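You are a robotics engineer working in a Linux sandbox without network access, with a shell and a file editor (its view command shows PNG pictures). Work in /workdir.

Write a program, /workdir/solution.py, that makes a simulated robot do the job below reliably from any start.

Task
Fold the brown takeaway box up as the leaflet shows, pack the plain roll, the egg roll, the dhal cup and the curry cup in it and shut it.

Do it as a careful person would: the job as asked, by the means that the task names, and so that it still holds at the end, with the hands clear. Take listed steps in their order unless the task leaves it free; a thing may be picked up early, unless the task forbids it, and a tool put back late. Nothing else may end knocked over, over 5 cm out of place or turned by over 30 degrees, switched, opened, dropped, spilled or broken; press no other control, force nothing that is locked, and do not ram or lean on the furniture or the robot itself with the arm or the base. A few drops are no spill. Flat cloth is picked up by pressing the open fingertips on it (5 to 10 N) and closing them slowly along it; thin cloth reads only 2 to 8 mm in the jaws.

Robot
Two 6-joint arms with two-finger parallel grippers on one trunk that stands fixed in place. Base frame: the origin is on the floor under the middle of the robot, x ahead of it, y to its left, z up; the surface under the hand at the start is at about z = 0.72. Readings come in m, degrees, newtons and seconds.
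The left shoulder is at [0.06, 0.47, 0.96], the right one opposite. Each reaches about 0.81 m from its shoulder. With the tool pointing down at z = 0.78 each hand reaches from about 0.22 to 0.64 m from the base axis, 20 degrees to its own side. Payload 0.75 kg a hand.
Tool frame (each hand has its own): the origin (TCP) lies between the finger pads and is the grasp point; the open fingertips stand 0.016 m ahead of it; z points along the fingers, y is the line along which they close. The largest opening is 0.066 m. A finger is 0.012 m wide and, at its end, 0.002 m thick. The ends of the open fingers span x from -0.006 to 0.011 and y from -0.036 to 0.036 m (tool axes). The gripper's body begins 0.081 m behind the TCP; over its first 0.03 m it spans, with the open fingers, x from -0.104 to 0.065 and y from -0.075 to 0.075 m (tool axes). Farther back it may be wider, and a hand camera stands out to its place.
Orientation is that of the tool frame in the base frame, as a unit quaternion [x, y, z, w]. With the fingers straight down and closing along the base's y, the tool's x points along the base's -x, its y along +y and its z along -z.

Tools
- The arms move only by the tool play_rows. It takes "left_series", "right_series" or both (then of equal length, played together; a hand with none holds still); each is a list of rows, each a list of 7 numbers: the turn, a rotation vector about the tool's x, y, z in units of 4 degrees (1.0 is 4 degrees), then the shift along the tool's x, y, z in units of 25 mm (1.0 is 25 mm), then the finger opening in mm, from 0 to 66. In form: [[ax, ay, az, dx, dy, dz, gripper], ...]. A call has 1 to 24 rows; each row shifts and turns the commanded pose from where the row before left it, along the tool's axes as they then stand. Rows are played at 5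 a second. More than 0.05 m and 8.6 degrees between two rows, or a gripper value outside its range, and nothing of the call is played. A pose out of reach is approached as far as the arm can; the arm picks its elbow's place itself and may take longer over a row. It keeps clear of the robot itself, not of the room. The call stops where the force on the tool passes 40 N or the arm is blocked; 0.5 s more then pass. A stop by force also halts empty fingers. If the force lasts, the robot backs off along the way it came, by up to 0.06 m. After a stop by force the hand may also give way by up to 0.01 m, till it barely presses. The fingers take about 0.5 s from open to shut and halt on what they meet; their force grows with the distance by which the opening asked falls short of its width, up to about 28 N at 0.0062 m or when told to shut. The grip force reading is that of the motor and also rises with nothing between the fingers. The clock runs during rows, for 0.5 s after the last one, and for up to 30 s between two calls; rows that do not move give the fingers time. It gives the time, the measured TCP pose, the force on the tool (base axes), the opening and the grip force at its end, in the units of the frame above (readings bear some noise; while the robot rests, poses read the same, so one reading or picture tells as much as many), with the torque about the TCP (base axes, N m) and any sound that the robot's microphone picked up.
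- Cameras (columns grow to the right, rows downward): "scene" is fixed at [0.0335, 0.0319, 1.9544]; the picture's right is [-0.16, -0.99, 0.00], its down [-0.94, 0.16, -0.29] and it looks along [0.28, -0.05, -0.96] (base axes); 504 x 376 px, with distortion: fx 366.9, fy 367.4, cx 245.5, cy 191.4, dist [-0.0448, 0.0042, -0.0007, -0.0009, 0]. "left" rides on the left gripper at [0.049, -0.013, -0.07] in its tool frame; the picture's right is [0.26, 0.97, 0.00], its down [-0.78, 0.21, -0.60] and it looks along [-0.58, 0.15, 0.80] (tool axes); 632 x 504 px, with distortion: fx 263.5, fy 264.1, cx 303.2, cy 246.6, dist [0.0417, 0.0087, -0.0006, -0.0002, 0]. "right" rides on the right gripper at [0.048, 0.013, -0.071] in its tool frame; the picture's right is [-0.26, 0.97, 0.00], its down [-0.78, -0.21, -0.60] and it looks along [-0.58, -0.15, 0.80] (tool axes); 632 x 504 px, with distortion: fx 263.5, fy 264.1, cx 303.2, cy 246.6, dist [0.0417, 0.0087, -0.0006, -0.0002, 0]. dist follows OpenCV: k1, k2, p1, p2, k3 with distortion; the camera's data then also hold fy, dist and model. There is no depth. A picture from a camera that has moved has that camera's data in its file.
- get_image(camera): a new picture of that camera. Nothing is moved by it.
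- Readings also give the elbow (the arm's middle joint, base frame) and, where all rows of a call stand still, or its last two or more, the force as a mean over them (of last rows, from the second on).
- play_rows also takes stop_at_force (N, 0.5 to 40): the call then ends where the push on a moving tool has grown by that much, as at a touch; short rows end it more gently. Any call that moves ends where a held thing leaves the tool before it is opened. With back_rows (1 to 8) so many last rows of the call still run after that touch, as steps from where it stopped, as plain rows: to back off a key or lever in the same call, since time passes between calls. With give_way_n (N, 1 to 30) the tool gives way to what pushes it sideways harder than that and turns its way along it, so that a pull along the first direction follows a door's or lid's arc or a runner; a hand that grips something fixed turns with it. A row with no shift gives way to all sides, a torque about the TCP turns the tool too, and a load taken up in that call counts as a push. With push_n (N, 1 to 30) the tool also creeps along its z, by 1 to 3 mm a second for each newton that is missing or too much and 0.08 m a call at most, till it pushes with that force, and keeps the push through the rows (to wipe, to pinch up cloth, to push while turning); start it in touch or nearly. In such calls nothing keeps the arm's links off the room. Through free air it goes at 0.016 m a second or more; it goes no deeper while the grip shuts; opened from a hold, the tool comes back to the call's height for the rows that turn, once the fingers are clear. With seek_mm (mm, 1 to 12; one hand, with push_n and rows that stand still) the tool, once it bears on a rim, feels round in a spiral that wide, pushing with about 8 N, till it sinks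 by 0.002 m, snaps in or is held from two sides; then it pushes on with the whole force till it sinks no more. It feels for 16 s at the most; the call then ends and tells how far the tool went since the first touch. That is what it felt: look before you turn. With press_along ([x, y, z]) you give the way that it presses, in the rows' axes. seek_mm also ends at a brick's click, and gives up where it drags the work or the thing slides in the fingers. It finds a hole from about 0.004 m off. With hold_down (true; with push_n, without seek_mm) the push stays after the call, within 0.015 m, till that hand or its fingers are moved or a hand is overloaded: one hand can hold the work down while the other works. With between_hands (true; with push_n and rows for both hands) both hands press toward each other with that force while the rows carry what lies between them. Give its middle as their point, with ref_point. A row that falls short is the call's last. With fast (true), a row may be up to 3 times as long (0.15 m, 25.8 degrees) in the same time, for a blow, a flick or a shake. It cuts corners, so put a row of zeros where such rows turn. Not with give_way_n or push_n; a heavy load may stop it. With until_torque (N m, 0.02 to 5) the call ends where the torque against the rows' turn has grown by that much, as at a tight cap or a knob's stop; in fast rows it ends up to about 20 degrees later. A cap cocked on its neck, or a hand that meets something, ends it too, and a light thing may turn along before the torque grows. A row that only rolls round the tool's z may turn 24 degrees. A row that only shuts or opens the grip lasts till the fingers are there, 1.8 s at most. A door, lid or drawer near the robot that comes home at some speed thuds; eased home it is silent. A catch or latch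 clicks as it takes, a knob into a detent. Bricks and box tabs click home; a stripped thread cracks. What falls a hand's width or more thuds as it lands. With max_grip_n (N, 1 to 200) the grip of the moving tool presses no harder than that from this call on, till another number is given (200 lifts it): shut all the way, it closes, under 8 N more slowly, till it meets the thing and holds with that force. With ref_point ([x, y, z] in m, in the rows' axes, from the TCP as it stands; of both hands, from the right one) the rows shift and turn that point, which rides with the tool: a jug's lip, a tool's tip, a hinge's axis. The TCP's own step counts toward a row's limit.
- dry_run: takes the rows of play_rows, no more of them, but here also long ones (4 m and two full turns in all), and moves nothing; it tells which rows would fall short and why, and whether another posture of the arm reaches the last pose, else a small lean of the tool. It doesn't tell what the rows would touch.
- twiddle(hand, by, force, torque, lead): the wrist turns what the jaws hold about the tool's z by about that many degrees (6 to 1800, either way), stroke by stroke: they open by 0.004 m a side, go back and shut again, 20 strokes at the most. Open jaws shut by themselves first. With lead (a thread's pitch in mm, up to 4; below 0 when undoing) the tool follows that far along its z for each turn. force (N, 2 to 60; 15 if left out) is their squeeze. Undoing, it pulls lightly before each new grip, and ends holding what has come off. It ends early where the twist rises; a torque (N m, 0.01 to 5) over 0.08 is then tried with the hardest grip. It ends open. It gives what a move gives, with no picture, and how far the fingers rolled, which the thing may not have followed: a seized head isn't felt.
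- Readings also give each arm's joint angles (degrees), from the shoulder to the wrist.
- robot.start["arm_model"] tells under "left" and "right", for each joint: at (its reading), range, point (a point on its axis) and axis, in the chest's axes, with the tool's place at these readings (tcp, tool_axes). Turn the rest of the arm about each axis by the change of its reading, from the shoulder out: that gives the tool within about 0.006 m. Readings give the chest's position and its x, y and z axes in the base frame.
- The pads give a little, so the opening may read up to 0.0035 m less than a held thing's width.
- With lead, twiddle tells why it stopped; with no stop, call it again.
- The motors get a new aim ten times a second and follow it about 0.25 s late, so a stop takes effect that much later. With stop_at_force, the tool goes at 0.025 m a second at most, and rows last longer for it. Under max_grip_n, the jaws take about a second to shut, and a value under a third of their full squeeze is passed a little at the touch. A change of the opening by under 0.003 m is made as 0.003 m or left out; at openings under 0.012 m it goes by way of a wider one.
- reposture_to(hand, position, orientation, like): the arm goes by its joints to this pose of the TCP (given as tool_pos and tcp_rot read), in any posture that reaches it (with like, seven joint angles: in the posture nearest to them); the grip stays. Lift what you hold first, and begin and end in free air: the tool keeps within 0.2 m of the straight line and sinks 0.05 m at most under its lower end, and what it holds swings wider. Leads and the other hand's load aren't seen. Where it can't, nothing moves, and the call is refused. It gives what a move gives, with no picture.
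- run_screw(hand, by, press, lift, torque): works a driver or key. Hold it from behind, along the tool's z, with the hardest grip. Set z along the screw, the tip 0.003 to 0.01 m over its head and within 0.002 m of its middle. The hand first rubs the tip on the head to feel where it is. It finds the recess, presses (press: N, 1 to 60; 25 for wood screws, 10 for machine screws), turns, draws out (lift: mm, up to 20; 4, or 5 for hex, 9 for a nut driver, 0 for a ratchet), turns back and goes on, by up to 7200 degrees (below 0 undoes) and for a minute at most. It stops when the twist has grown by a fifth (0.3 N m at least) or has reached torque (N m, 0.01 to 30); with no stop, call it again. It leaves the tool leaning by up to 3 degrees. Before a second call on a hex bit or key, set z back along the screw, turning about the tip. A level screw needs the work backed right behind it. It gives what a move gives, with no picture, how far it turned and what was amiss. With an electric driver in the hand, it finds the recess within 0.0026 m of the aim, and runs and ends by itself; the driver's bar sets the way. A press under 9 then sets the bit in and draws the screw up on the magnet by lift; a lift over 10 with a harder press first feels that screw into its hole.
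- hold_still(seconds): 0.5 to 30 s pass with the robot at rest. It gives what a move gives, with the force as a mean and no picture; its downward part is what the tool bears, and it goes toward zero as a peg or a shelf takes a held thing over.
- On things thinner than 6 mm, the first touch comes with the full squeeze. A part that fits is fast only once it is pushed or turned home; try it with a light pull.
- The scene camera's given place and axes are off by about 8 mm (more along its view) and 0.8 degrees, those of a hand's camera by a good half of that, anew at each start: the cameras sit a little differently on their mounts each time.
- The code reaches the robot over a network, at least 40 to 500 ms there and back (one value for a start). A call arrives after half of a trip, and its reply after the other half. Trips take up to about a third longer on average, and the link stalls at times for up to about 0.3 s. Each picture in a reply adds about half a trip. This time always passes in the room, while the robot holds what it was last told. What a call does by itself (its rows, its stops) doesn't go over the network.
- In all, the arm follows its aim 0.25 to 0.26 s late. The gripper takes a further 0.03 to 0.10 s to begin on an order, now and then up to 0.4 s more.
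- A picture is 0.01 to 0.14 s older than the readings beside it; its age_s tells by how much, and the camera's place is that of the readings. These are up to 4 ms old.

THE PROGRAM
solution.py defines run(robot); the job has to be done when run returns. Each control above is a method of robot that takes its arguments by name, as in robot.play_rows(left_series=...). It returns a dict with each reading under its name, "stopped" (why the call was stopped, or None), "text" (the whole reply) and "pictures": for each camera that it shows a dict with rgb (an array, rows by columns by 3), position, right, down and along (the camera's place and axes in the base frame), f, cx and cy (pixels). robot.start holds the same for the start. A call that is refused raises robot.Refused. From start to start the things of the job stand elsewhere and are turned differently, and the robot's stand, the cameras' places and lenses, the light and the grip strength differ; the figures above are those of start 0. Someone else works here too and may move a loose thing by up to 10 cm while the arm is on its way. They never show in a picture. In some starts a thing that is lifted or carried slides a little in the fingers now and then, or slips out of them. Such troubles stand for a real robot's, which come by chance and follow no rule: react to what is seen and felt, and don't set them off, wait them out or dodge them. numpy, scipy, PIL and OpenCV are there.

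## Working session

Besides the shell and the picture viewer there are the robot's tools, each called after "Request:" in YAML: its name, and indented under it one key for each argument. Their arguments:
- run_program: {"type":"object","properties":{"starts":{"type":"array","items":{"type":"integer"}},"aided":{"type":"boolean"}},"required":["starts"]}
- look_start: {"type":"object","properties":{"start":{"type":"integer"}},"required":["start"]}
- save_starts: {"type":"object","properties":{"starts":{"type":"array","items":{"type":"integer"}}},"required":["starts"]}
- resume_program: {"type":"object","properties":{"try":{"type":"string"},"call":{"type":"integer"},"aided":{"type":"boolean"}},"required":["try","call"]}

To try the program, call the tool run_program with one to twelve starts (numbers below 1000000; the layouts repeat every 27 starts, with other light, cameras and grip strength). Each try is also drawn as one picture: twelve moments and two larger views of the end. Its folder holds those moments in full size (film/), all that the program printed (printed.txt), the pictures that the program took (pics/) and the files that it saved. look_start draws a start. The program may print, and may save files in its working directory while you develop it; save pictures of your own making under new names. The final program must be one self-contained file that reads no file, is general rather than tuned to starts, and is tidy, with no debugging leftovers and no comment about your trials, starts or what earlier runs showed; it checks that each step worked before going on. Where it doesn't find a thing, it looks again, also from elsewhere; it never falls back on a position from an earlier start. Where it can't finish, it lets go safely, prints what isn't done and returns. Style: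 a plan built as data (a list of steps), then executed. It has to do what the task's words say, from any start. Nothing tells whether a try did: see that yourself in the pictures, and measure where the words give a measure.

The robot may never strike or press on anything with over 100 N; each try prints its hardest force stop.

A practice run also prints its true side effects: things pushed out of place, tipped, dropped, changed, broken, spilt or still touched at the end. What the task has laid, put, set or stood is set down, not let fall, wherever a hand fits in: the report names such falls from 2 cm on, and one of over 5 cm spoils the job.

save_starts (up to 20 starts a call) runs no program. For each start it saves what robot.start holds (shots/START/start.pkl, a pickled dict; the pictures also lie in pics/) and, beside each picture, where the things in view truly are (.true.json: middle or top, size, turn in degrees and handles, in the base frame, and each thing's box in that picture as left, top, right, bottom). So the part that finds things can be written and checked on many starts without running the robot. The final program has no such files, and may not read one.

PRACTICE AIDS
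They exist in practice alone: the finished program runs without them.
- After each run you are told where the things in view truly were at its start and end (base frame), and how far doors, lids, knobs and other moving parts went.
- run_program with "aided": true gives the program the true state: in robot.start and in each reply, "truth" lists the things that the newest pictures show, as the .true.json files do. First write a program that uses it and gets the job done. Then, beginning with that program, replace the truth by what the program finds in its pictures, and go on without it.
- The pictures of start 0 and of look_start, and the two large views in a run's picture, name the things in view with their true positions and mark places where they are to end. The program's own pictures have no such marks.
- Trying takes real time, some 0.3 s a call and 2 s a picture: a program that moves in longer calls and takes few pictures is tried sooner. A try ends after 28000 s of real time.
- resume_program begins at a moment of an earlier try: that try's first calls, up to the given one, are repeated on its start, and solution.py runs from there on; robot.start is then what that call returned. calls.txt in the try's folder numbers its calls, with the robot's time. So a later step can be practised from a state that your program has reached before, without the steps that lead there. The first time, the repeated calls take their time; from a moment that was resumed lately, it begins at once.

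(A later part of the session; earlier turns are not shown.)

```bash
cd /workdir && sed -n 1,300p src/g_folds.py
```

```text
# ---------------------------------------------------------------- folding with one hand

# One finger holds the blank down beside a crease while the other draws the flap toward it.
HAND = "left"
SPLAY = 0.087  # the fingers' inner faces part by this much for each length toward the palm
KEPT, LOST = 0.62, 9.0  # a crease that was held at an angle comes to rest at KEPT * (angle - LOST)
PRESS = 26.0
WALL_TOP = 0.0067
LOCKED = {"front wall": 90, "wall top": 80, "inner wall": 100, "right side": 89, "left side": 89,
          "right front ear": 92, "left front ear": 92}
FLAPS = {"right side": (WALL, 0.0), "left side": (WALL, 0.0), "right lid wing": (0.045, 0.015),
         "left lid wing": (0.045, -0.015), "lid flap": (0.0444, 0.0)}  # width, and where along the crease to work


def hinge(rig, name):
    """A crease's frame: x out over the flat flap, y along the crease, z up from the panel that bears it."""
    point, axis = crease(name)
    bearer = panel_frames(rig.belief.angles())[PANELS[name][0]]
    return rig.belief.box() @ bearer @ frame(np.c_[np.cross(UP, axis), -axis, UP], point)


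def finger(side, opening):
    """A fingertip in the tool's frame."""
    return TIP + Y_AXIS * side * opening / 2


def touch_down(rig, pose, opening, point):
    """Sets a point of the left tool down on the card; `pose` gives the tool's frame for a height.

    Returns by how many newtons it presses harder than it is asked to."""
    down = [pose(height) for height in (0.018, 0.012, 0.009, 0.005, 0.002, 0.0005, 0, 0, 0)]
    rig.play(HAND, line(rig.aimed(HAND), down[0], 0.014) + down[1:3], opening)
    rig.trim(HAND)
    rig.play(HAND, down[3:], opening, np.outer([0, 0, 0, 6, 15, 15], -UP), point)
    lever = np.linalg.norm((rig.tool(HAND)[:3, 3] - SHOULDERS[HAND])[:2])
    return rig.force(HAND)[2] - 17 + np.interp(lever, [0.26, 0.38], [4, 0])  # friction reads more near the shoulder


class Straddle:
    """The hand astride a flap's crease. Places are those of the inner fingertip, leans are inward."""

    def __init__(self, rig, name, shift=0.0, pitches=(0, 10, -10, 20, -20), steepest=60):
        self.rig, self.name, self.shift, self.stops = rig, name, FLAPS[name][1] + shift, 0
        self.locate()

        def poses(option):
            self.pitch, self.side = option
            return [self.pose(0, 0, 0.08, OPEN)] + [self.pose(lean, 0, 0, OPEN) for lean in range(0, steepest + 1, 5)]

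        self.pitch, self.side = rig.choose(HAND, product(pitches, (1, -1)), poses)

    def locate(self):
        self.G = hinge(self.rig, self.name) @ frame(p=Y_AXIS * self.shift)

    def tip(self, opening):
        """The lowest point of the inner fingertip."""
        return finger(-self.side, opening) - X_AXIS * 0.005 * np.sign(self.pitch) * self.side

    def pose(self, lean, x, height, opening):
        axes = turn(-Y_AXIS, lean) @ turn(X_AXIS, self.pitch) @ tool_axes(-UP, self.side * X_AXIS)
        return self.G @ tip_at(axes, (x, 0, CARD / 2 + height), self.tip(opening))

    def land(self, lean, x, opening):
        rig = self.rig
        self.surplus = touch_down(rig, lambda height: self.pose(lean, x, height, opening), opening, self.tip(0.052)) + 3 * self.stops
        self.touch = rig.joints(HAND), self.tip(rig.width(HAND))

    def work(self, stations, asked=None, press=PRESS, pull=0.0, **options):
        """Goes through (lean, place, opening) with the inner fingertip pressed down and pulled inward."""
        poses = [self.pose(lean, x, 0, opening) for lean, x, opening in stations]
        openings = [opening for _, _, opening in stations]
        self.rig.play(HAND, poses, openings if asked is None else asked, np.multiply.outer(np.subtract(press, self.surplus), -UP) - pull * self.G[:3, 0],
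                      self.tip(min(openings[-1], 0.052)), **options)

    def leave(self, lean, x, opening, height=0.06):
        T = self.pose(lean, x, 0.002, opening)
        self.rig.play(HAND, [T] + line(T, self.pose(0, x, height, opening), 0.014), opening)
        self.rig.belief.feel(HAND, *self.touch, TABLE + CARD)

    def escape(self):
        """After a stop: rights the hand where it stands, opens it and lifts it off."""
        rig, self.stops = self.rig, self.stops + 1
        opening = rig.width(HAND)
        x, _, height = apply(inverse(self.G) @ rig.tool(HAND), self.tip(opening))
        rig.go(HAND, self.pose(10, x, height, opening), min(opening + 0.006, OPEN))
        rig.play(HAND, [self.pose(10, x, height, g) for g in np.linspace(opening, OPEN, 4)], np.linspace(opening, OPEN, 4))
        rig.go(HAND, self.pose(0, x, 0.07, OPEN), step=0.014)


def stroke(hand, lean):
    """Lifts a flat flap by its edge, held between the crease and the outer finger. Returns where it should rest."""
    rig, name = hand.rig, hand.name
    span = underside(name, flap_angle(rig, name))[-1, 0]
    opening = min(OPEN, span + 0.014)
    inside = (opening - span) / 2
    hand.land(-2, -inside, opening)
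    hand.work([(-2.5, -inside, span + inside)] * 7, [opening] + [span - 0.01] * 6, pull=3, max_grip_n=9)
    held = rig.width(HAND)
    x = min(span - held, -0.004)
    extra = np.clip(24 - 3 * hand.stops - rig.force(HAND)[2], 0, 10) * (flap_angle(rig, name) < 13)  # a fresh crease is stiffest
    hand.work([(-2, x, held)] * 2, span - 0.013, 28 + extra, pull=5)
    leans = np.linspace(0, lean, int(lean / 4.5) + 2)
    leans = np.r_[leans, [lean] * 4]
    hand.work([(t, x, held) for t in leans], span - 0.013, np.interp(leans, [18, 40], [28 + extra, 22]), 7 + extra / 4, max_grip_n=13 + extra / 4)
    back = max(0.0, 0.6 * lean - 10)
    leans = np.linspace(lean, back, int((lean - back) / 7) + 2)[1:]
    hand.work([(t, x, held) for t in leans] + [(back, x, OPEN)] * 2, [span - 0.013] * len(leans) + [OPEN] * 2, 22, max_grip_n=8)
    hand.leave(back, x - 0.002, OPEN)
    return max(flap_angle(rig, name) + lean / 4, lean / 2)


def flap_angle(rig, name):
    return rig.belief.angles()[name]


def locked(rig):
    return rig.belief.held.any()


def section(widths, angles, offset=0.0):
    """Points (out, up) along panels that hang one on another, that far under their middle; up counts from the blank's top."""
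    points, start = [], np.array([0.0, -CARD / 2])
    for width, a in zip(widths, np.radians(np.cumsum(angles))):
        way = np.array([np.cos(a), np.sin(a)])
        points += [start + way * s + offset * np.array([way[1], -way[0]]) for s in np.linspace(0, width, 30)]
        start = start + way * width
    return np.array(points)


def underside(name, angle):
    return section([FLAPS[name][0]], [angle], CARD / 2)


def jaw_opening(points, lean, inside):
    """The opening at which the outer finger meets these points, the inner one standing that far inside the crease."""
    t, points = np.radians(lean), points + (inside, 0)
    across, up = points @ (np.cos(t), np.sin(t)), points @ (-np.sin(t), np.cos(t))
    return float(np.max((across - SPLAY * up)[up >= min(0, up.max())]))


def draw(hand, angle, dwell):
    """Draws a raised flap over toward the inner finger and holds it there a while. Returns where it should rest."""
    rig, name = hand.rig, hand.name
    width = FLAPS[name][0]
    start = flap_angle(rig, name)
    free = OPEN - 0.004 - underside(name, start)[-1, 0]
    inside, lean = (min(free, 0.85 * width), 42) if angle > 130 else (0.005, angle - 88)
    opening = min(OPEN, jaw_opening(underside(name, start), 0, inside) + 0.009)
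    hand.land(0, -inside, opening)
    angles = np.linspace(start, angle, 14)
    leans = np.interp(angles, [max(start, 60), 125 if angle > 130 else angle], [0, lean])
    stations = [(t, -inside, max(jaw_opening(underside(name, a), t, inside), CARD)) for a, t in zip(angles, leans)]
    stations += stations[-1:] * 2
    press = 23 if angle > 130 else np.interp(np.r_[angles, angle, angle], [50, 100], [23, 14])
    hand.work(stations, [max(g - 0.002, 0) for _, _, g in stations], press, max_grip_n=22)
    rig.wait(dwell)
    back = [(t, -inside, jaw_opening(underside(name, a), t, inside) + 0.004)
            for a, t in zip(np.linspace(angle, KEPT * (angle - LOST) - 8, 8), np.linspace(lean, 0, 8))]
    back = [(t, x, min(max(g, 0.008), OPEN)) for t, x, g in back]
    hand.work(back, press=np.linspace(18, 8, 8))
    hand.leave(*back[-1], 0.095)
    return KEPT * (angle - LOST)


def fold_flap(rig, name, goal):
    """Works a side, a lid wing or the lid flap until it rests at the goal's angle."""
    hand, primed, held = None, False, 0.0
    for _ in range(12):
        if flap_angle(rig, name) > goal - 4:
            return
        place = hinge(rig, name)[:3, 3]
        if place[0] < rig.edge + 0.012 or np.linalg.norm((place - SHOULDERS[HAND])[:2]) < 0.255:  # over the table's edge, or cramped
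            bring_box(rig, 0.44, 0.22, slack=0)
            hand = None
        if hand is None:
            hand = Straddle(rig, name)
            rig.travel(HAND, hand.pose(0, -0.008, 0.075, OPEN), OPEN, 0.11)
            rig.look(HAND)
        angle = flap_angle(rig, name)
        hand.locate()
        try:
            if angle < 13 and not primed:
                rest, primed = stroke(hand, 17), True
            elif angle < 36:
                rest, primed = stroke(hand, 55 if angle < 15 else 45), False
            elif angle < 55:
                rest = draw(hand, min(118, goal / KEPT + LOST + 2), 4)
            else:
                held = min(held + (goal - 2 - angle) / KEPT, 165) if held else goal / KEPT + LOST - 3
                rest = draw(hand, held, 6)
        except Stopped:
            hand.escape()
            rest = angle + 20
        ears = [ear for ear in CREASES if PANELS[ear][0] == name and held > 141]  # these bend back where they meet the blank
        rig.review({name: rest, **{ear: flap_angle(rig, ear) for ear in ears}})
    raise Trouble(f"the {name} does not stay up")


# An ear stands upright beside its side: x along the ear as it lies in line, y inward, z up.
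def corner(rig, name):
    x = HALF_WIDTH * (1 if name.startswith("right") else -1)
    y = 0.0782 * (1 if "back" in name else -1)
    return rig.belief.box(), np.array([x, y, CARD / 2]), np.sign(y) * Y_AXIS, -np.sign(x) * X_AXIS


def ear_stations(rig, name, angle, side, lean):
    """Poses and openings that draw an ear round to the angle."""
    box, origin, along, inward = corner(rig, name)
    start = rig.belief.angles()[name]

    def ear(a):
        a = np.radians(a)
        return along * np.cos(a) + inward * np.sin(a), along * np.sin(a) - inward * np.cos(a)

    way, outer = ear(angle)
    far = np.interp(angle, [90, 130, 150], [np.interp(flap_angle(rig, PANELS[name][0]), [70, 80], [0.03, 0.04]), 0.042, 0.049])
    pin = origin + far * way - 0.002 * outer
    poses, openings = [], []
    for share in np.r_[-1, np.linspace(0, 1, 12)]:  # the first one is for coming down, well clear of the ear
        way, outer = ear(start + max(share, 0) * (angle - start))
        reach = origin + np.interp(share, [-1, 0, 1], [0.012 if start < 25 else 0.022, min(0.028, 0.7 * far), far]) * way + 0.002 * outer - pin
        across = unit(reach)
        slant = np.arccos(np.clip(across @ outer, -1, 1))
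        openings.append(np.linalg.norm(reach) + max(0.005 * np.tan(slant), 0.019 * np.tan(slant) - 0.004) - 0.001)
        axes = turn(np.cross(across, UP), np.interp(share, [0, 0.7], [max(lean, 5), lean])) @ tool_axes(-UP, side * across)
        poses.append(lambda opening, height=0.0, axes=axes: box @ tip_at(axes, pin + UP * height, finger(-side, opening)))
    return poses, np.minimum(np.r_[OPEN, openings[1:]], OPEN)


def draw_ear(rig, name, angle, dwell):
    def merit(style):
        poses, openings = ear_stations(rig, name, angle, *style)
        q, room = rig.posture(HAND, [poses[0](OPEN, 0.08)] + [pose(g) for pose, g in zip(poses, openings)])
        last, (box, origin, _, _) = poses[-1](0), corner(rig, name)
        slim = last[:3, 0] @ (last[:3, 3] - apply(box, origin)) < 0
        return -100 if q is None else 3 * min(room, 12) + min(room, 25) + 30 * slim - 2 * abs(style[1] - 2.5)

    side, lean = max([(side, lean) for side in (1, -1) for lean in (2.5, 6, 10)], key=merit)
    rig.travel(HAND, ear_stations(rig, name, angle, side, lean)[0][0](OPEN, 0.075), OPEN, 0.085)
    rig.look(HAND)
    poses, openings = ear_stations(rig, name, angle, side, lean)
    rig.go(HAND, poses[0](OPEN, 0.06))
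    rig.trim(HAND)
    surplus = touch_down(rig, lambda height: poses[0](OPEN, height), OPEN, finger(-side, 0.052))
    path = [poses[0](max(openings[1], 0.055))] + [pose(g) for pose, g in zip(poses[1:], openings[1:])]
    rig.play(HAND, path + path[-1:], np.r_[max(openings[1], 0.055), openings[1:-1], 0, 0], (surplus - 19) * UP, finger(-side, 0.025), max_grip_n=12)
    rig.wait(dwell)
    back = [(poses[k], min(openings[k] + 0.008, OPEN)) for k in range(11, 5, -1)]
    rig.play(HAND, [pose(g) for pose, g in back], [g for _, g in back], np.outer(np.linspace(14, 4, 6) - surplus, -UP))
    pose, g = back[-1]
    rig.play(HAND, [pose(g, height) for height in (0.003, 0.012, 0.03, 0.055, 0.08)], g)
    wall = PANELS[name][0]
    rig.review({wall: flap_angle(rig, wall), name: KEPT * (angle - LOST) - 8})


def inspect_ear(rig, name):
    """Looks at an ear from close by, from one side after another, till its angle is plain."""
    for bearing in (0, 45, -45):
        if rig.belief.doubt(name) > 4:
            box, origin, _, inward = corner(rig, name)
            target = apply(box, origin + 0.025 * inward + UP * WALL)
            way = turn(UP, bearing) @ ((target - SHOULDERS[HAND]) * (1, 1, 0))
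            rig.view(HAND, target, [(way, elevation, 0.15) for elevation in (95, 85, 105, 75)])
            rig.belief.unsettle(0.002, 0.5)
            rig.look(HAND)


def steady_side(rig, name):
    """Sees to it that an ear's side stands well on the table and upright."""
    side, (box, origin, _, _) = PANELS[name][0], corner(rig, name)
    bring_box(rig, slack=0 if apply(box, origin)[0] < rig.edge - 0.005 else 2.5)
    if flap_angle(rig, side) < 72:
        if all(flap_angle(rig, ear) < 20 for ear in CREASES if PANELS[ear][0] == side):
            fold_flap(rig, side, 83)
        else:
            set_upright(rig, side)


def fold_ear(rig, name, spare=0):
    """Works an ear until it rests across the floor, or short of that by no more than `spare` degrees."""
    held = 149
    for _ in range(7):
        inspect_ear(rig, name)
        if flap_angle(rig, name) - min(rig.belief.doubt(name), 6) > (80 if "front" in name else 77) - spare:
            return
        steady_side(rig, name)
        angle = flap_angle(rig, name)
        if angle < 17 and "front" in name:  # any farther, and the inner finger would stand in a slot of the floor
            draw_ear(rig, name, min(75, angle + 88), 2)
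        elif angle < 58:
            draw_ear(rig, name, min(132, angle + 88), 6 if angle > 20 else 2)
        else:
            held = min(held + 4, 160)
            draw_ear(rig, name, held, 8)
    raise Trouble(f"the {name} does not stay in")


def check_ears(rig, which):
```

```bash
cd /workdir && sed -n 301,510p src/g_folds.py
```

```text
    """Looks whether the front or the back ears have stayed in, and folds them again where not."""
    for name in (f"right {which} ear", f"left {which} ear"):
        rig.belief.expect(name, flap_angle(rig, name), 15)
        fold_ear(rig, name, 5)


def tilt_box(rig, degrees=76.0):
    """Takes the box by a back ear and tips it forward, so that the table bends the front wall's crease."""
    name = "left back ear"

    def grasp(height, lean=None):
        ear = rig.belief.box() @ panel_frames(rig.belief.angles())[name]
        along = turn(ear[:3, 2], pitch if lean is None else lean) @ ear[:3, 0]
        axes = tool_axes(along, ear[:3, 2])
        axes = axes if axes[:, 0] @ ear[:3, 1] < 0 else axes @ turn(UP, 180)
        return frame(p=-along * height) @ tip_at(axes, apply(ear, (-0.1015, 0.0782 + 0.044, 0)))

    def tipped(a, lean=None):
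        box = rig.belief.box()
        return about(apply(box, (0, -HALF_DEPTH, -CARD / 2)), box[:3, 0], a) @ grasp(0.0, lean)

    set_upright(rig, "left side")
    pitch = rig.choose(HAND, (15, 20, 10, 25, 5, 30, 0), lambda lean: [grasp(0.075, lean)] + [tipped(a, lean) for a in np.linspace(0, degrees, 8)])
    rig.travel(HAND, grasp(0.075), 0.03, 0.085)
    rig.look(HAND, {name: flap_angle(rig, name)})
    rig.play(HAND, line(rig.aimed(HAND), grasp(0.055), 0.01) + [grasp(height) for height in (0.04, 0.025, 0.015)], 0.03)
    rig.trim(HAND)
    rig.play(HAND, [grasp(0.005)] + [grasp(0.0)] * 5, [0.03] * 2 + [0] * 4, max_grip_n=200)
    rig.play(HAND, [tipped(a) for a in np.arange(0, degrees + 1, 4)], 0)
    rig.wait(10)
    back = np.arange(degrees, -1, -4)
    rig.play(HAND, [tipped(a) for a in back] + [grasp(0.0)] * 3, [0] * len(back) + [0.03] * 3)
    rig.play(HAND, [grasp(height) for height in (0.01, 0.025, 0.045, 0.065, 0.085)], 0.03)
    rig.review({"left side": 84, "front wall": 38})
    if flap_angle(rig, "front wall") < 28:
        raise Trouble("the front wall does not stay up")


FRONT = ("front wall", "wall top", "inner wall")


def front_angles(rig):
    return np.array([flap_angle(rig, name) for name in FRONT])


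def on_front(angles, along, outward=CARD / 2):
    """The point (out, up) that far along the inner wall from its crease and that far outward of the card's middle."""
    turns = np.radians(np.cumsum(angles))
    lengths = np.array([WALL, WALL_TOP, along])
    return np.array([lengths @ np.cos(turns) + outward * np.sin(turns[-1]), lengths @ np.sin(turns) - outward * np.cos(turns[-1])])


def pinch_upright(hand):
    hand.locate()
    hand.land(2, -0.005, 0.04)
    hand.work([(5, -0.003, opening) for opening in (0.03, 0.02, 0.012, 0.006, 0.004, 0.004)], [0.03, 0.02, 0.012, 0, 0, 0], 14, max_grip_n=20)


def release_upright(hand):
    hand.work([(2, -0.003, opening) for opening in (0.01, 0.02, 0.024)], press=[14, 8, 4])
    hand.leave(2, -0.003, 0.024, 0.085)


def set_upright(rig, name):
    """Pinches a side upright: where a side leans out, its ears stand too high for the wall top to pass over."""
    if flap_angle(rig, name) > 80:
        return
    hand = Straddle(rig, name, steepest=10)
    rig.travel(HAND, hand.pose(0, -0.012, 0.075, 0.045), 0.045, 0.11)
    rig.look(HAND)
    pinch_upright(hand)
    release_upright(hand)
    rig.review({name: 84})


def sweep_front(rig):
    """The left hand holds a side upright as a stop for the front wall; the right sweeps the front panels up and over the ears."""
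    def lever(angles):
        """Close to the inner wall's crease, so that it is the wall top's crease that gives."""
        return np.interp(angles[1], [55, 70], [0.015, 0.02])

    def sweeper(angles, outward=0.005, axes=None, farther=0.0):
        out, up = on_front(angles, lever(angles) + farther, outward)
        return tip_at(chosen if axes is None else axes, apply(hinge(rig, "front wall"), (out, -0.068, up)))

    def stages():
        start = front_angles(rig)
        return start, start * (0, 1, 1) + (90, 4, 3), (90, 76 - max(start[2], 8), max(start[2], 0) + 8)

    def ready(back=0.0, axes=None):
        """Before the front panels, and higher than the food."""
        return sweeper(front_angles(rig), 0.022, axes, 0.02) @ frame(p=-UP * back)

    def sweep(path, moment):
        a = np.radians(np.sum(path, axis=1) - 14)
        force = moment / (lever(path[-1]) + 0.01) * np.c_[-np.sin(a), np.cos(a)] @ hinge(rig, "front wall")[:3, [0, 2]].T
        for name, rest in zip(FRONT, np.maximum(start, KEPT * (path[-1] - LOST))):
            rig.belief.expect(name, rest, 20)
        rig.play("right", [sweeper(angles) for angles in path], 0, force)
        if np.linalg.norm(rig.miss("right")) > 0.028:
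            raise Trouble("the front wall does not give")

    ways = [turn(UP, slant) @ rig.belief.box()[:3, 1] for slant in (0, -15, 15, -30, 30)]
    chosen = rig.choose("right", [pointing(way, elevation) for elevation in (45, 50, 40, 55, 35) for way in ways],
                        lambda axes: [ready(0.06, axes)] + [sweeper(angles, 0.005, axes) for angles in stages()])
    stop = Straddle(rig, "left side", -0.015, (20, 26, 14), 10)
    rig.travel(HAND, stop.pose(0, -0.012, 0.075, 0.045), 0.045, 0.13)
    rig.look(HAND)
    above = ready()[:3, 3] + UP * 0.085 - rig.belief.box()[:3, 1] * 0.05
    rig.travel("right", tip_at(pointing(unit(chosen[:, 2] * (1, 1, 0)), 70), above), OPEN, 0.15)
    seen = rig.glance("right", {"front wall": flap_angle(rig, "front wall")})
    rig.go("right", raised(ready(0.05), 0.03), 0)
    rig.trim("right")
    if not (rig.glance("right") or seen):
        raise Trouble("the front wall does not show as it should")
    start, upright, over = stages()
    pinch_upright(stop)
    rig.go("right", ready(0.04))
    rig.go("right", ready(), step=0.012)
    rig.trim("right")
    rig.go("right", sweeper(start, 0.012), step=0.008)
    for part in np.split(np.linspace(start, upright, 12), 2):
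        sweep(part, 0.1 if start[1] < 20 else 0.17)
    for part in np.split(np.linspace(upright, over, 50), 10):
        sweep(part, np.interp(part[-1, 1] - upright[1], [0, 12], [0.17, 0.31]))
    sweep(np.array([over] * 3), 0.26)
    release_upright(stop)
    for name, angle, doubt in zip(FRONT, np.add(over, (0, 4, 4)), (1, 6, 6)):
        rig.belief.expect(name, angle, doubt)


def squeeze_front(rig):
    """The left hand takes the inner wall over from the right, bends it down and squeezes it till its tabs are in their slots."""
    def pose(lean, point, which, opening):
        """The inner (1), the outer (-1) or both (0) fingertips at a point."""
        axes = turn(-Y_AXIS, lean) @ tool_axes(-UP, -X_AXIS)
        return hinge(rig, "front wall") @ tip_at(axes, (point[0], 0.03, point[1]), finger(which, opening))

    def course(stations, asked=None, down=0.0):
        return rig.course(HAND, [pose(*station) for station in stations], [station[3] for station in stations] if asked is None else asked,
                          np.multiply.outer(np.broadcast_to(down, len(stations)), -UP))

    def work(stations, asked=None, down=0.0, **options):
        rig.drive({HAND: course(stations, asked, down)}, **options)

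    def spot(slope, along):
        return on_front((90, 80 + min(slope, 12), max(slope - 2, 10)), along)

    def astride(*stations):
        """The outer fingertip on the front wall; openings and heights are in mm."""
        return [(lean, (0.001, height / 1000), -1, opening / 1000) for opening, height, lean in stations]

    level, clicks = spot(0, 0.026), rig.clicks
    rig.go(HAND, pose(42, level + (-0.02, 0.04), 1, 0.03), 0.03)
    rig.belief.unsettle(0.006, 1.5)
    rig.glance(HAND)
    work([(42, level + (0, height), 1, 0.03) for height in (0.025, 0.014)])
    rig.trim(HAND)
    work([(42, level + (0, height), 1, 0.03) for height in (0.008, 0.004, 0.001, 0)])
    rig.drive({HAND: course([(42, level, 1, 0.03)] * 6, down=[2, 4, 6, 8, 9, 9]),
               "right": rig.course("right", [raised(rig.aimed("right"), height) for height in (0, 0.001, 0.002, 0.005, 0.012, 0.025)],
                                   force=np.outer([7, 5, 3, 1, 0, 0], -UP))})
    rig.go("right", raised(rig.aimed("right"), 0.06) @ frame(p=-UP * 0.15))
    work([(lean, level, 1, 0.05) for lean in np.linspace(42, -14, 14)], down=9)
    lower = [(-14, spot(slope, along), 1, 0.048) for slope, along in np.linspace((2, 0.026), (22, 0.036), 14)]
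    work(lower, down=9, max_grip_n=200)
    if not rig.insist(HAND, lambda: work(lower[-1:] * 3, down=9), UP, 0.004):
        raise Trouble("the inner wall does not go down")
    work(astride(*np.linspace((45, 28, -13), (37.5, 21, -5), 8)), down=7)
    work(astride(*np.linspace((36.5, 20, -3), (31, 16, 6), 8)), down=np.linspace(6, 4, 8))
    work(astride((29, 14, 6), (29, 12, 6), (29, 10, 6)), down=2)
    work(astride((25, 10, 6), (21, 10, 5), (18, 10, 4), (14, 10, 2), (11, 10, 0), (9, 10, -1)), [0.024, 0.018, 0.012, 0, 0, 0])
    for _ in range(3):
        work(astride((9, 9, 2), (9, 7, 5), (9, 4, 5), (9, 3, 5)), 0, [4, 12, 20, 20])
        if rig.clicks > clicks:
            break
        work(astride((9, 6, 2), (12, 10, 0), (12, 14, 0), (9, 14, -2)), [0, 0.014, 0.014, 0])
    if rig.clicks > clicks:
        work(astride((9, 6, 2), (9, 8, 0), (9, 8, 0)), [0, 0.03, 0.03])
        work([(0, (-0.0033, height), 0, 0.04) for height in (0.02, 0.04, 0.06, 0.08, 0.1)])
    else:
        work([(0, (-0.004, height), 0, opening) for height, opening in
              ((0.008, 0.02), (0.008, 0.035), (0.01, 0.05), (0.012, OPEN), (0.02, OPEN), (0.035, OPEN), (0.055, OPEN), (0.08, OPEN), (0.11, OPEN))])
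        raise Trouble("the tabs did not click")


def roll_over(rig):
    """Folds the wall top and the inner wall over the front ears."""
    if locked(rig):
        return
    if flap_angle(rig, "wall top") > 10 or rig.belief.doubt("wall top") > UNSURE:
        rig.overlook(HAND)
        rig.review(dict(zip(FRONT, front_angles(rig))))
    set_upright(rig, "right side")
    sweep_front(rig)
    try:
        squeeze_front(rig)
    except Trouble:
        for name, rest in zip(FRONT, (55, 54, 45)):
            rig.belief.expect(name, rest, 20)
        raise
    rig.belief.lock(LOCKED)
    rig.review()
    rig.park("right")
```

```bash
cd /workdir && cat src/h_lid.py src/j_plan.py
```

```text
def tilt_back(rig, degrees=84.0):
    """Takes the box by its front wall and tips it backward, so that the table bends the back wall's crease."""
    def grasp(side, height=0.0):
        return rig.belief.box() @ tip_at(tool_axes(-UP, side * Y_AXIS), (0, -0.0782, 0.014 + height))

    def tipped(side, a):
        box, start = rig.belief.box(), grasp(side)
        lead = about(apply(start, TIP), -box[:3, 0], min(a, 4))
        return about(apply(box, (0, HALF_DEPTH, -CARD / 2)), -box[:3, 0], a) @ lead @ start

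    side = rig.choose(HAND, (1, -1), lambda side: [grasp(side, 0.07)] + [tipped(side, a) for a in np.arange(0, degrees + 1, 7)])
    rig.travel(HAND, grasp(side, 0.07), 0.035, 0.09)
    rig.look(HAND)
    rig.play(HAND, line(rig.aimed(HAND), grasp(side, 0.05), 0.01) + [grasp(side, height) for height in (0.035, 0.02, 0.01)], 0.035)
    rig.trim(HAND)
    rig.play(HAND, [grasp(side)] * 5, [0.035] + [0] * 4, max_grip_n=200)
    rig.play(HAND, [tipped(side, a) for a in np.arange(0, degrees + 1, 4)], 0)
    rig.wait(8)
    back = np.arange(degrees, -1, -4)
    rig.play(HAND, [tipped(side, a) for a in back] + [grasp(side)] * 3, [0] * len(back) + [0.03] * 3)
    rig.play(HAND, [grasp(side, height) for height in (0.01, 0.025, 0.045, 0.065, 0.085)], 0.03)
    rig.view(HAND, rig.belief.box()[:3, 3], [(turn(UP, slant) @ X_AXIS, 90, 0.3) for slant in (0, -20, 20)])
    rig.review({"back wall": 35, "lid": 7})
    if flap_angle(rig, "back wall") < 20:
        raise Trouble("the back wall does not stay up")


LID = 0.1528


def heading(degrees):
    return np.array([np.cos(np.radians(degrees)), np.sin(np.radians(degrees))])


def on_lid(wall, lid, along):
    """A point (out, up) of the lid's outer face that far from its crease, at these angles of the back wall and the lid."""
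    return WALL * heading(wall) + along * heading(wall + lid) + CARD / 2 * heading(wall + lid - 90)


def on_flap(wall, lid, flap, along):
    return WALL * heading(wall) + LID * heading(wall + lid) + along * heading(wall + lid + flap) + CARD / 2 * heading(wall + lid + flap - 90)


def shut_lid(rig):
    """The left hand leads the lid over by its far corner and holds it by the hinge; the right braces the box and tucks the flap in."""
    def left(lean, point, which, opening, side=None):
        """The front (1) or the rear (-1) fingertip at a point."""
        side = side or chosen
        axes = turn(-Y_AXIS, lean) @ tool_axes(-UP, side * X_AXIS)
        return hinge(rig, "back wall") @ tip_at(axes, (point[0], 0, point[1]), finger(-side * which, opening)), opening

    def right(point, elevation, slant=None):
        G = hinge(rig, "back wall")
        return tip_at(pointing(turn(UP, aslant if slant is None else slant) @ G[:3, 0], elevation), apply(G, (point[0], 0, point[1])))

    def fork(wall, lid, side=None):
        opening = np.interp(wall + lid, [72, 86], [OPEN, 0.04])
        return left(max(wall + lid - 150, -72), on_lid(wall, lid, LID - 0.02), -1, opening, side)

    def astride(lid, side=None):
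        front, rear = on_lid(90, lid, 0.048), np.array([CARD / 2 + 0.001, WALL - 0.014])
        return left(-np.degrees(np.arctan2(*np.abs(front - rear)[::-1])), front, 1, np.linalg.norm(front - rear), side)

    def plane(force):
        return np.asarray(force, float) @ hinge(rig, "back wall")[:3, [0, 2]].T

    def lead(stations, force=(0, 0)):
        return rig.course(HAND, [T for T, _ in stations], [g for _, g in stations], plane(force))

    def go(*args):
        rig.drive({HAND: lead(*args)})

    def bearing(lid, along):
        return 0.3 / along * heading(lid + 180)

    start, bent, flap = flap_angle(rig, "back wall"), np.clip(flap_angle(rig, "lid") - 8, 0, 40), flap_angle(rig, "lid flap")
    raising = [(wall, bent) for wall in np.linspace(start, 90, 12)] + [(90, lid) for lid in np.linspace(bent + 4, 44, 11)]
    brace = np.array([-2 * HALF_DEPTH - 0.008, 0.035])
    aslant = rig.choose("right", (0, -15, 15, -30, 30), lambda slant: [right(brace + (-0.03, 0.08), 45, slant), right(brace, 45, slant), right(on_flap(90, 75, 105, 0.026), 30, slant)])
    chosen = rig.choose(HAND, (1, -1), lambda side: [fork(*p, side)[0] for p in raising] + [astride(lid, side)[0] for lid in range(44, 95, 10)])
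    rig.travel(HAND, fork(start, bent)[0] @ frame(p=-UP * 0.08), OPEN, 0.2)
    rig.look(HAND)
    rig.travel("right", right(brace - (0.03, 0), 45), 0, 0.1)
    rig.look("right")
    rig.go("right", right(brace, 45), step=0.01)
    rig.go(HAND, fork(start - 2, bent)[0] @ frame(p=-UP * 0.03), step=0.015)
    rig.go(HAND, fork(start - 2, bent)[0], step=0.015)
    for part in np.array_split(np.array(raising), 2):
        go([fork(*p) for p in part])
    far, near = on_lid(90, 44, LID - 0.02), on_lid(90, 44, 0.048)
    go([left(lean, far, -1, 0.04) for lean in np.linspace(-20, -54, 6)] + [left(-54, far, -1, opening) for opening in (0.03, 0.02, 0.01, 0, 0)], bearing(44, 0.13))
    alongs = np.linspace(0.125, 0.048, 9)
    go([left(lean, on_lid(90, 44, along), 1, 0) for lean, along in zip(np.linspace(-50, -25, 9), alongs)],
       [bearing(44, along) + 0.08 / along * heading(-46) for along in alongs])
    go([left(-25, near, 1, opening) for opening in np.linspace(0.01, OPEN, 6)] + [left(lean, near, 1, OPEN) for lean in np.linspace(-30, -54, 5)], bearing(44, 0.048))
    go([astride(lid) for lid in np.linspace(44, 61, 6)], np.linspace(bearing(44, 0.048), (-1, -7.5), 6))
    rig.go("right", right(brace + (-0.05, 0.03), 40))
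    rig.go("right", right(on_flap(90, 61, flap, 0.027) + (-0.08, 0.01), 45))
    for name, angle, doubt in (("back wall", 90, 2), ("lid", 61, 5), ("lid flap", flap, 4)):
        rig.belief.expect(name, angle, doubt)
    rig.belief.unsettle(0.005, 1.5)
    rig.look("right")
    now = flap_angle(rig, "back wall"), flap_angle(rig, "lid"), flap_angle(rig, "lid flap")
    touch = on_flap(*now, 0.03) + 0.003 * heading(sum(now) - 90)
    rig.go("right", right(touch + (-0.03, 0.02), 32))
    rig.go("right", right(touch + (0.003, 0.008), 32), step=0.012)
    rig.trim("right")
    sag = dict(rig.sag)

    def tuck(*ends, count=5):
        lids, flaps, pushes = np.linspace(ends[0], ends[-1], count).T
        points = [on_flap(90, lid, angle, 0.03) + 0.0026 * heading(lid + angle) for lid, angle in zip(lids, flaps)]
        push = np.outer(pushes, heading(-10))
        rig.drive({"right": rig.course("right", [right(point, 32) for point in points], 0, plane(push)),
                   HAND: lead([astride(lid) for lid in lids], (-1, -7) - push * (0.9, 0))})

    def insist(station):
        for _ in range(3):
            if max(abs(rig.miss(hand) @ rig.belief.box()[:3, 1]) for hand in HANDS) < 0.002:
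                break
            for hand in HANDS:
                rig.trim(hand)
            tuck(station, count=2)

    tuck((now[1], now[2], 0), (62, 84, 4))
    tuck((62.5, 88, 4.5), (65, 104, 5.5))
    insist((65, 104, 5.5))
    tuck((66.5, 104, 5.5), (77, 105, 5.5), count=8)
    rig.sag = sag
    last = on_flap(90, 77, 105, 0.03) + (-0.0026, 0)
    rig.drive({"right": rig.course("right", [right(last + (-off, off / 2), 32) for off in (0.002, 0.005, 0.009, 0.015, 0.03)], 0, plane(np.outer([5, 3, 1, 0, 0], heading(-10)))),
               HAND: lead([astride(lid) for lid in (78, 79, 80, 80, 80)], np.c_[[-5, -3, -1, 0, 0], [-8] * 5])})
    go([astride(lid) for lid in np.linspace(82, 93, 6)], (0, -11))
    rig.wait(5)
    rig.go(HAND, rig.aimed(HAND) @ frame(p=-UP * 0.02), step=0.005)
    rig.go(HAND, rig.aimed(HAND) @ frame(p=-UP * 0.08))
    rig.park(HAND)
    rig.view("right", rig.belief.box()[:3, 3], [(turn(UP, slant) @ Y_AXIS, elevation, 0.25) for elevation in (70, 60, 50) for slant in (-30, 0)])
    for name, angle in {"back wall": 88, "lid flap": 85, "right lid wing": 90, "left lid wing": 90}.items():
        rig.belief.expect(name, angle, 3)
    rig.review({"lid": 93}, "right")
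    rig.park("right")
    if flap_angle(rig, "lid") + flap_angle(rig, "back wall") < 174:
        raise Trouble("the lid does not stay down")


# ---------------------------------------------------------------- the job

def find_mounts(rig):
    """Finds where each hand's camera truly sits, from the open fingers in its picture."""
    for hand in HANDS:
        rig.park(hand)
        picture = rig.picture(hand)
        nominal = inverse(links(hand, rig.joints(hand))[0]) @ picture.pose
        first = Picture(rig.robot.start["pictures"][hand])
        fits = [find_mount(picture, nominal, rig.width(hand)), find_mount(first, nominal, rig.robot.start[hand + "_width"])]
        rig.belief.mounts[hand] = min(fits, key=lambda fit: fit[1])[0]


def find_box(rig):
    """Seeks the box all over the table from overhead, and else through the left hand's camera."""
    for hand in HANDS:
        rig.park(hand)
    rig.belief.unsettle(0.1, 30)
    try:
        rig.look("scene", reach=0.3)
    except Trouble:
        rig.view(HAND, rig.belief.box()[:3, 3], [(X_AXIS, elevation, 0.4) for elevation in (95, 80, 65)])
        rig.look(HAND, reach=0.25)


def survey(rig):
    """Finds the box, learns from several sides of it how far each arm's readings are off, and finds the food."""
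    find_mounts(rig)
    rig.belief.place_box(on_table(0.45, 0.25, 0), 0.1, 30)
    find_box(rig)
    for hand, y, views in (("right", -0.12, ((60, 85, 0.34), (90, 70, 0.3), (70, 60, 0.26))),
                           (HAND, 0.03, ((0, 90, 0.36), (-90, 90, 0.28), (80, 100, 0.28), (0, 65, 0.26)))):
        for bearing, elevation, distance in views:
            rig.view(hand, apply(rig.belief.box(), (0, y, 0)),
                     [(turn(UP, bearing) @ X_AXIS, elevation - less, distance + less / 400) for less in range(0, 51, 10)])
            rig.look(hand, reach=0.05)
        rig.park(hand)
    picture = rig.picture("scene")
    rig.edge = near_edge(picture, rig.eye("scene", picture))
    seek_food(rig, FOOD)


def fold_first_side(rig):
    """Raises the side that lies handier, so that the box can be moved by it."""
    if max(flap_angle(rig, name) for name in ("right side", "left side")) < 60:
        fold_flap(rig, "right side" if rig.belief.box()[0, 3] < 0.43 else "left side", 83)


def recover(rig):
    """Lets go, lifts the hands clear and finds the box anew."""
    let_go(rig)
    find_box(rig)


def let_go(rig):
    for hand in HANDS:
        opening = min(rig.width(hand) + 0.012, OPEN)
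        rig.grip(hand, opening, max_grip_n=200)
        away = rig.aimed(hand) @ frame(p=-UP * 0.06)
        if apply(rig.aimed(hand), TIP)[2] < TABLE + 0.2 and rig.solve(hand, [away]):
            rig.go(hand, away, step=0.012)


PLAN = [
    ("look over the table", survey),
    ("fold a side up", fold_first_side),
    ("set the blank square", bring_box),
    ("fold the right side up", fold_flap, "right side", 83),
    ("fold the left side up", fold_flap, "left side", 83),
    ("set the blank square", bring_box),
    ("fold the right front ear in", fold_ear, "right front ear"),
    ("fold the left front ear in", fold_ear, "left front ear"),
    ("fold the right back ear in", fold_ear, "right back ear"),
    ("fold the left back ear in", fold_ear, "left back ear"),
    ("check the front ears", check_ears, "front"),
    ("set the box square", bring_box),
    ("fold the front wall up", tilt_box),
    ("bring the box near the right arm", bring_box, 0.415, 0.2, 0.135),
    ("fold the wall top and the inner wall over", roll_over),
    ("check the back ears", check_ears, "back"),
    ("set the box square", bring_box, 0.415, 0.21),
    ("fold the right lid wing up", fold_flap, "right lid wing", 94),
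    ("move the box away from the left shoulder", bring_box, 0.445, 0.21),
    ("fold the left lid wing up", fold_flap, "left lid wing", 94),
    ("fold the lid flap up", fold_flap, "lid flap", 56),
    ("set the box square", bring_box, 0.415, 0.21),
    ("fold the back wall up", tilt_back),
    ("look for the food", seek_food, FOOD),
    *[(f"pack the {name}", pack, name) for name in FOOD],
    ("bring the box near the right arm", bring_box, 0.415, 0.16),
    ("shut the lid", shut_lid),
]


def run(robot):
    rig = Rig(robot)
    for index, (title, action, *arguments) in enumerate(PLAN):
        for attempt in range(4):
            try:
                if attempt:
                    recover(rig)
                action(rig, *arguments)
                break
            except (Trouble, robot.Refused) as trouble:
                print(f"{title}: {trouble}")
        else:
            let_go(rig)
            print("Not done:", "; ".join(step[0] for step in PLAN[index:]))
            return
    print("The box is folded, packed and shut.")
```

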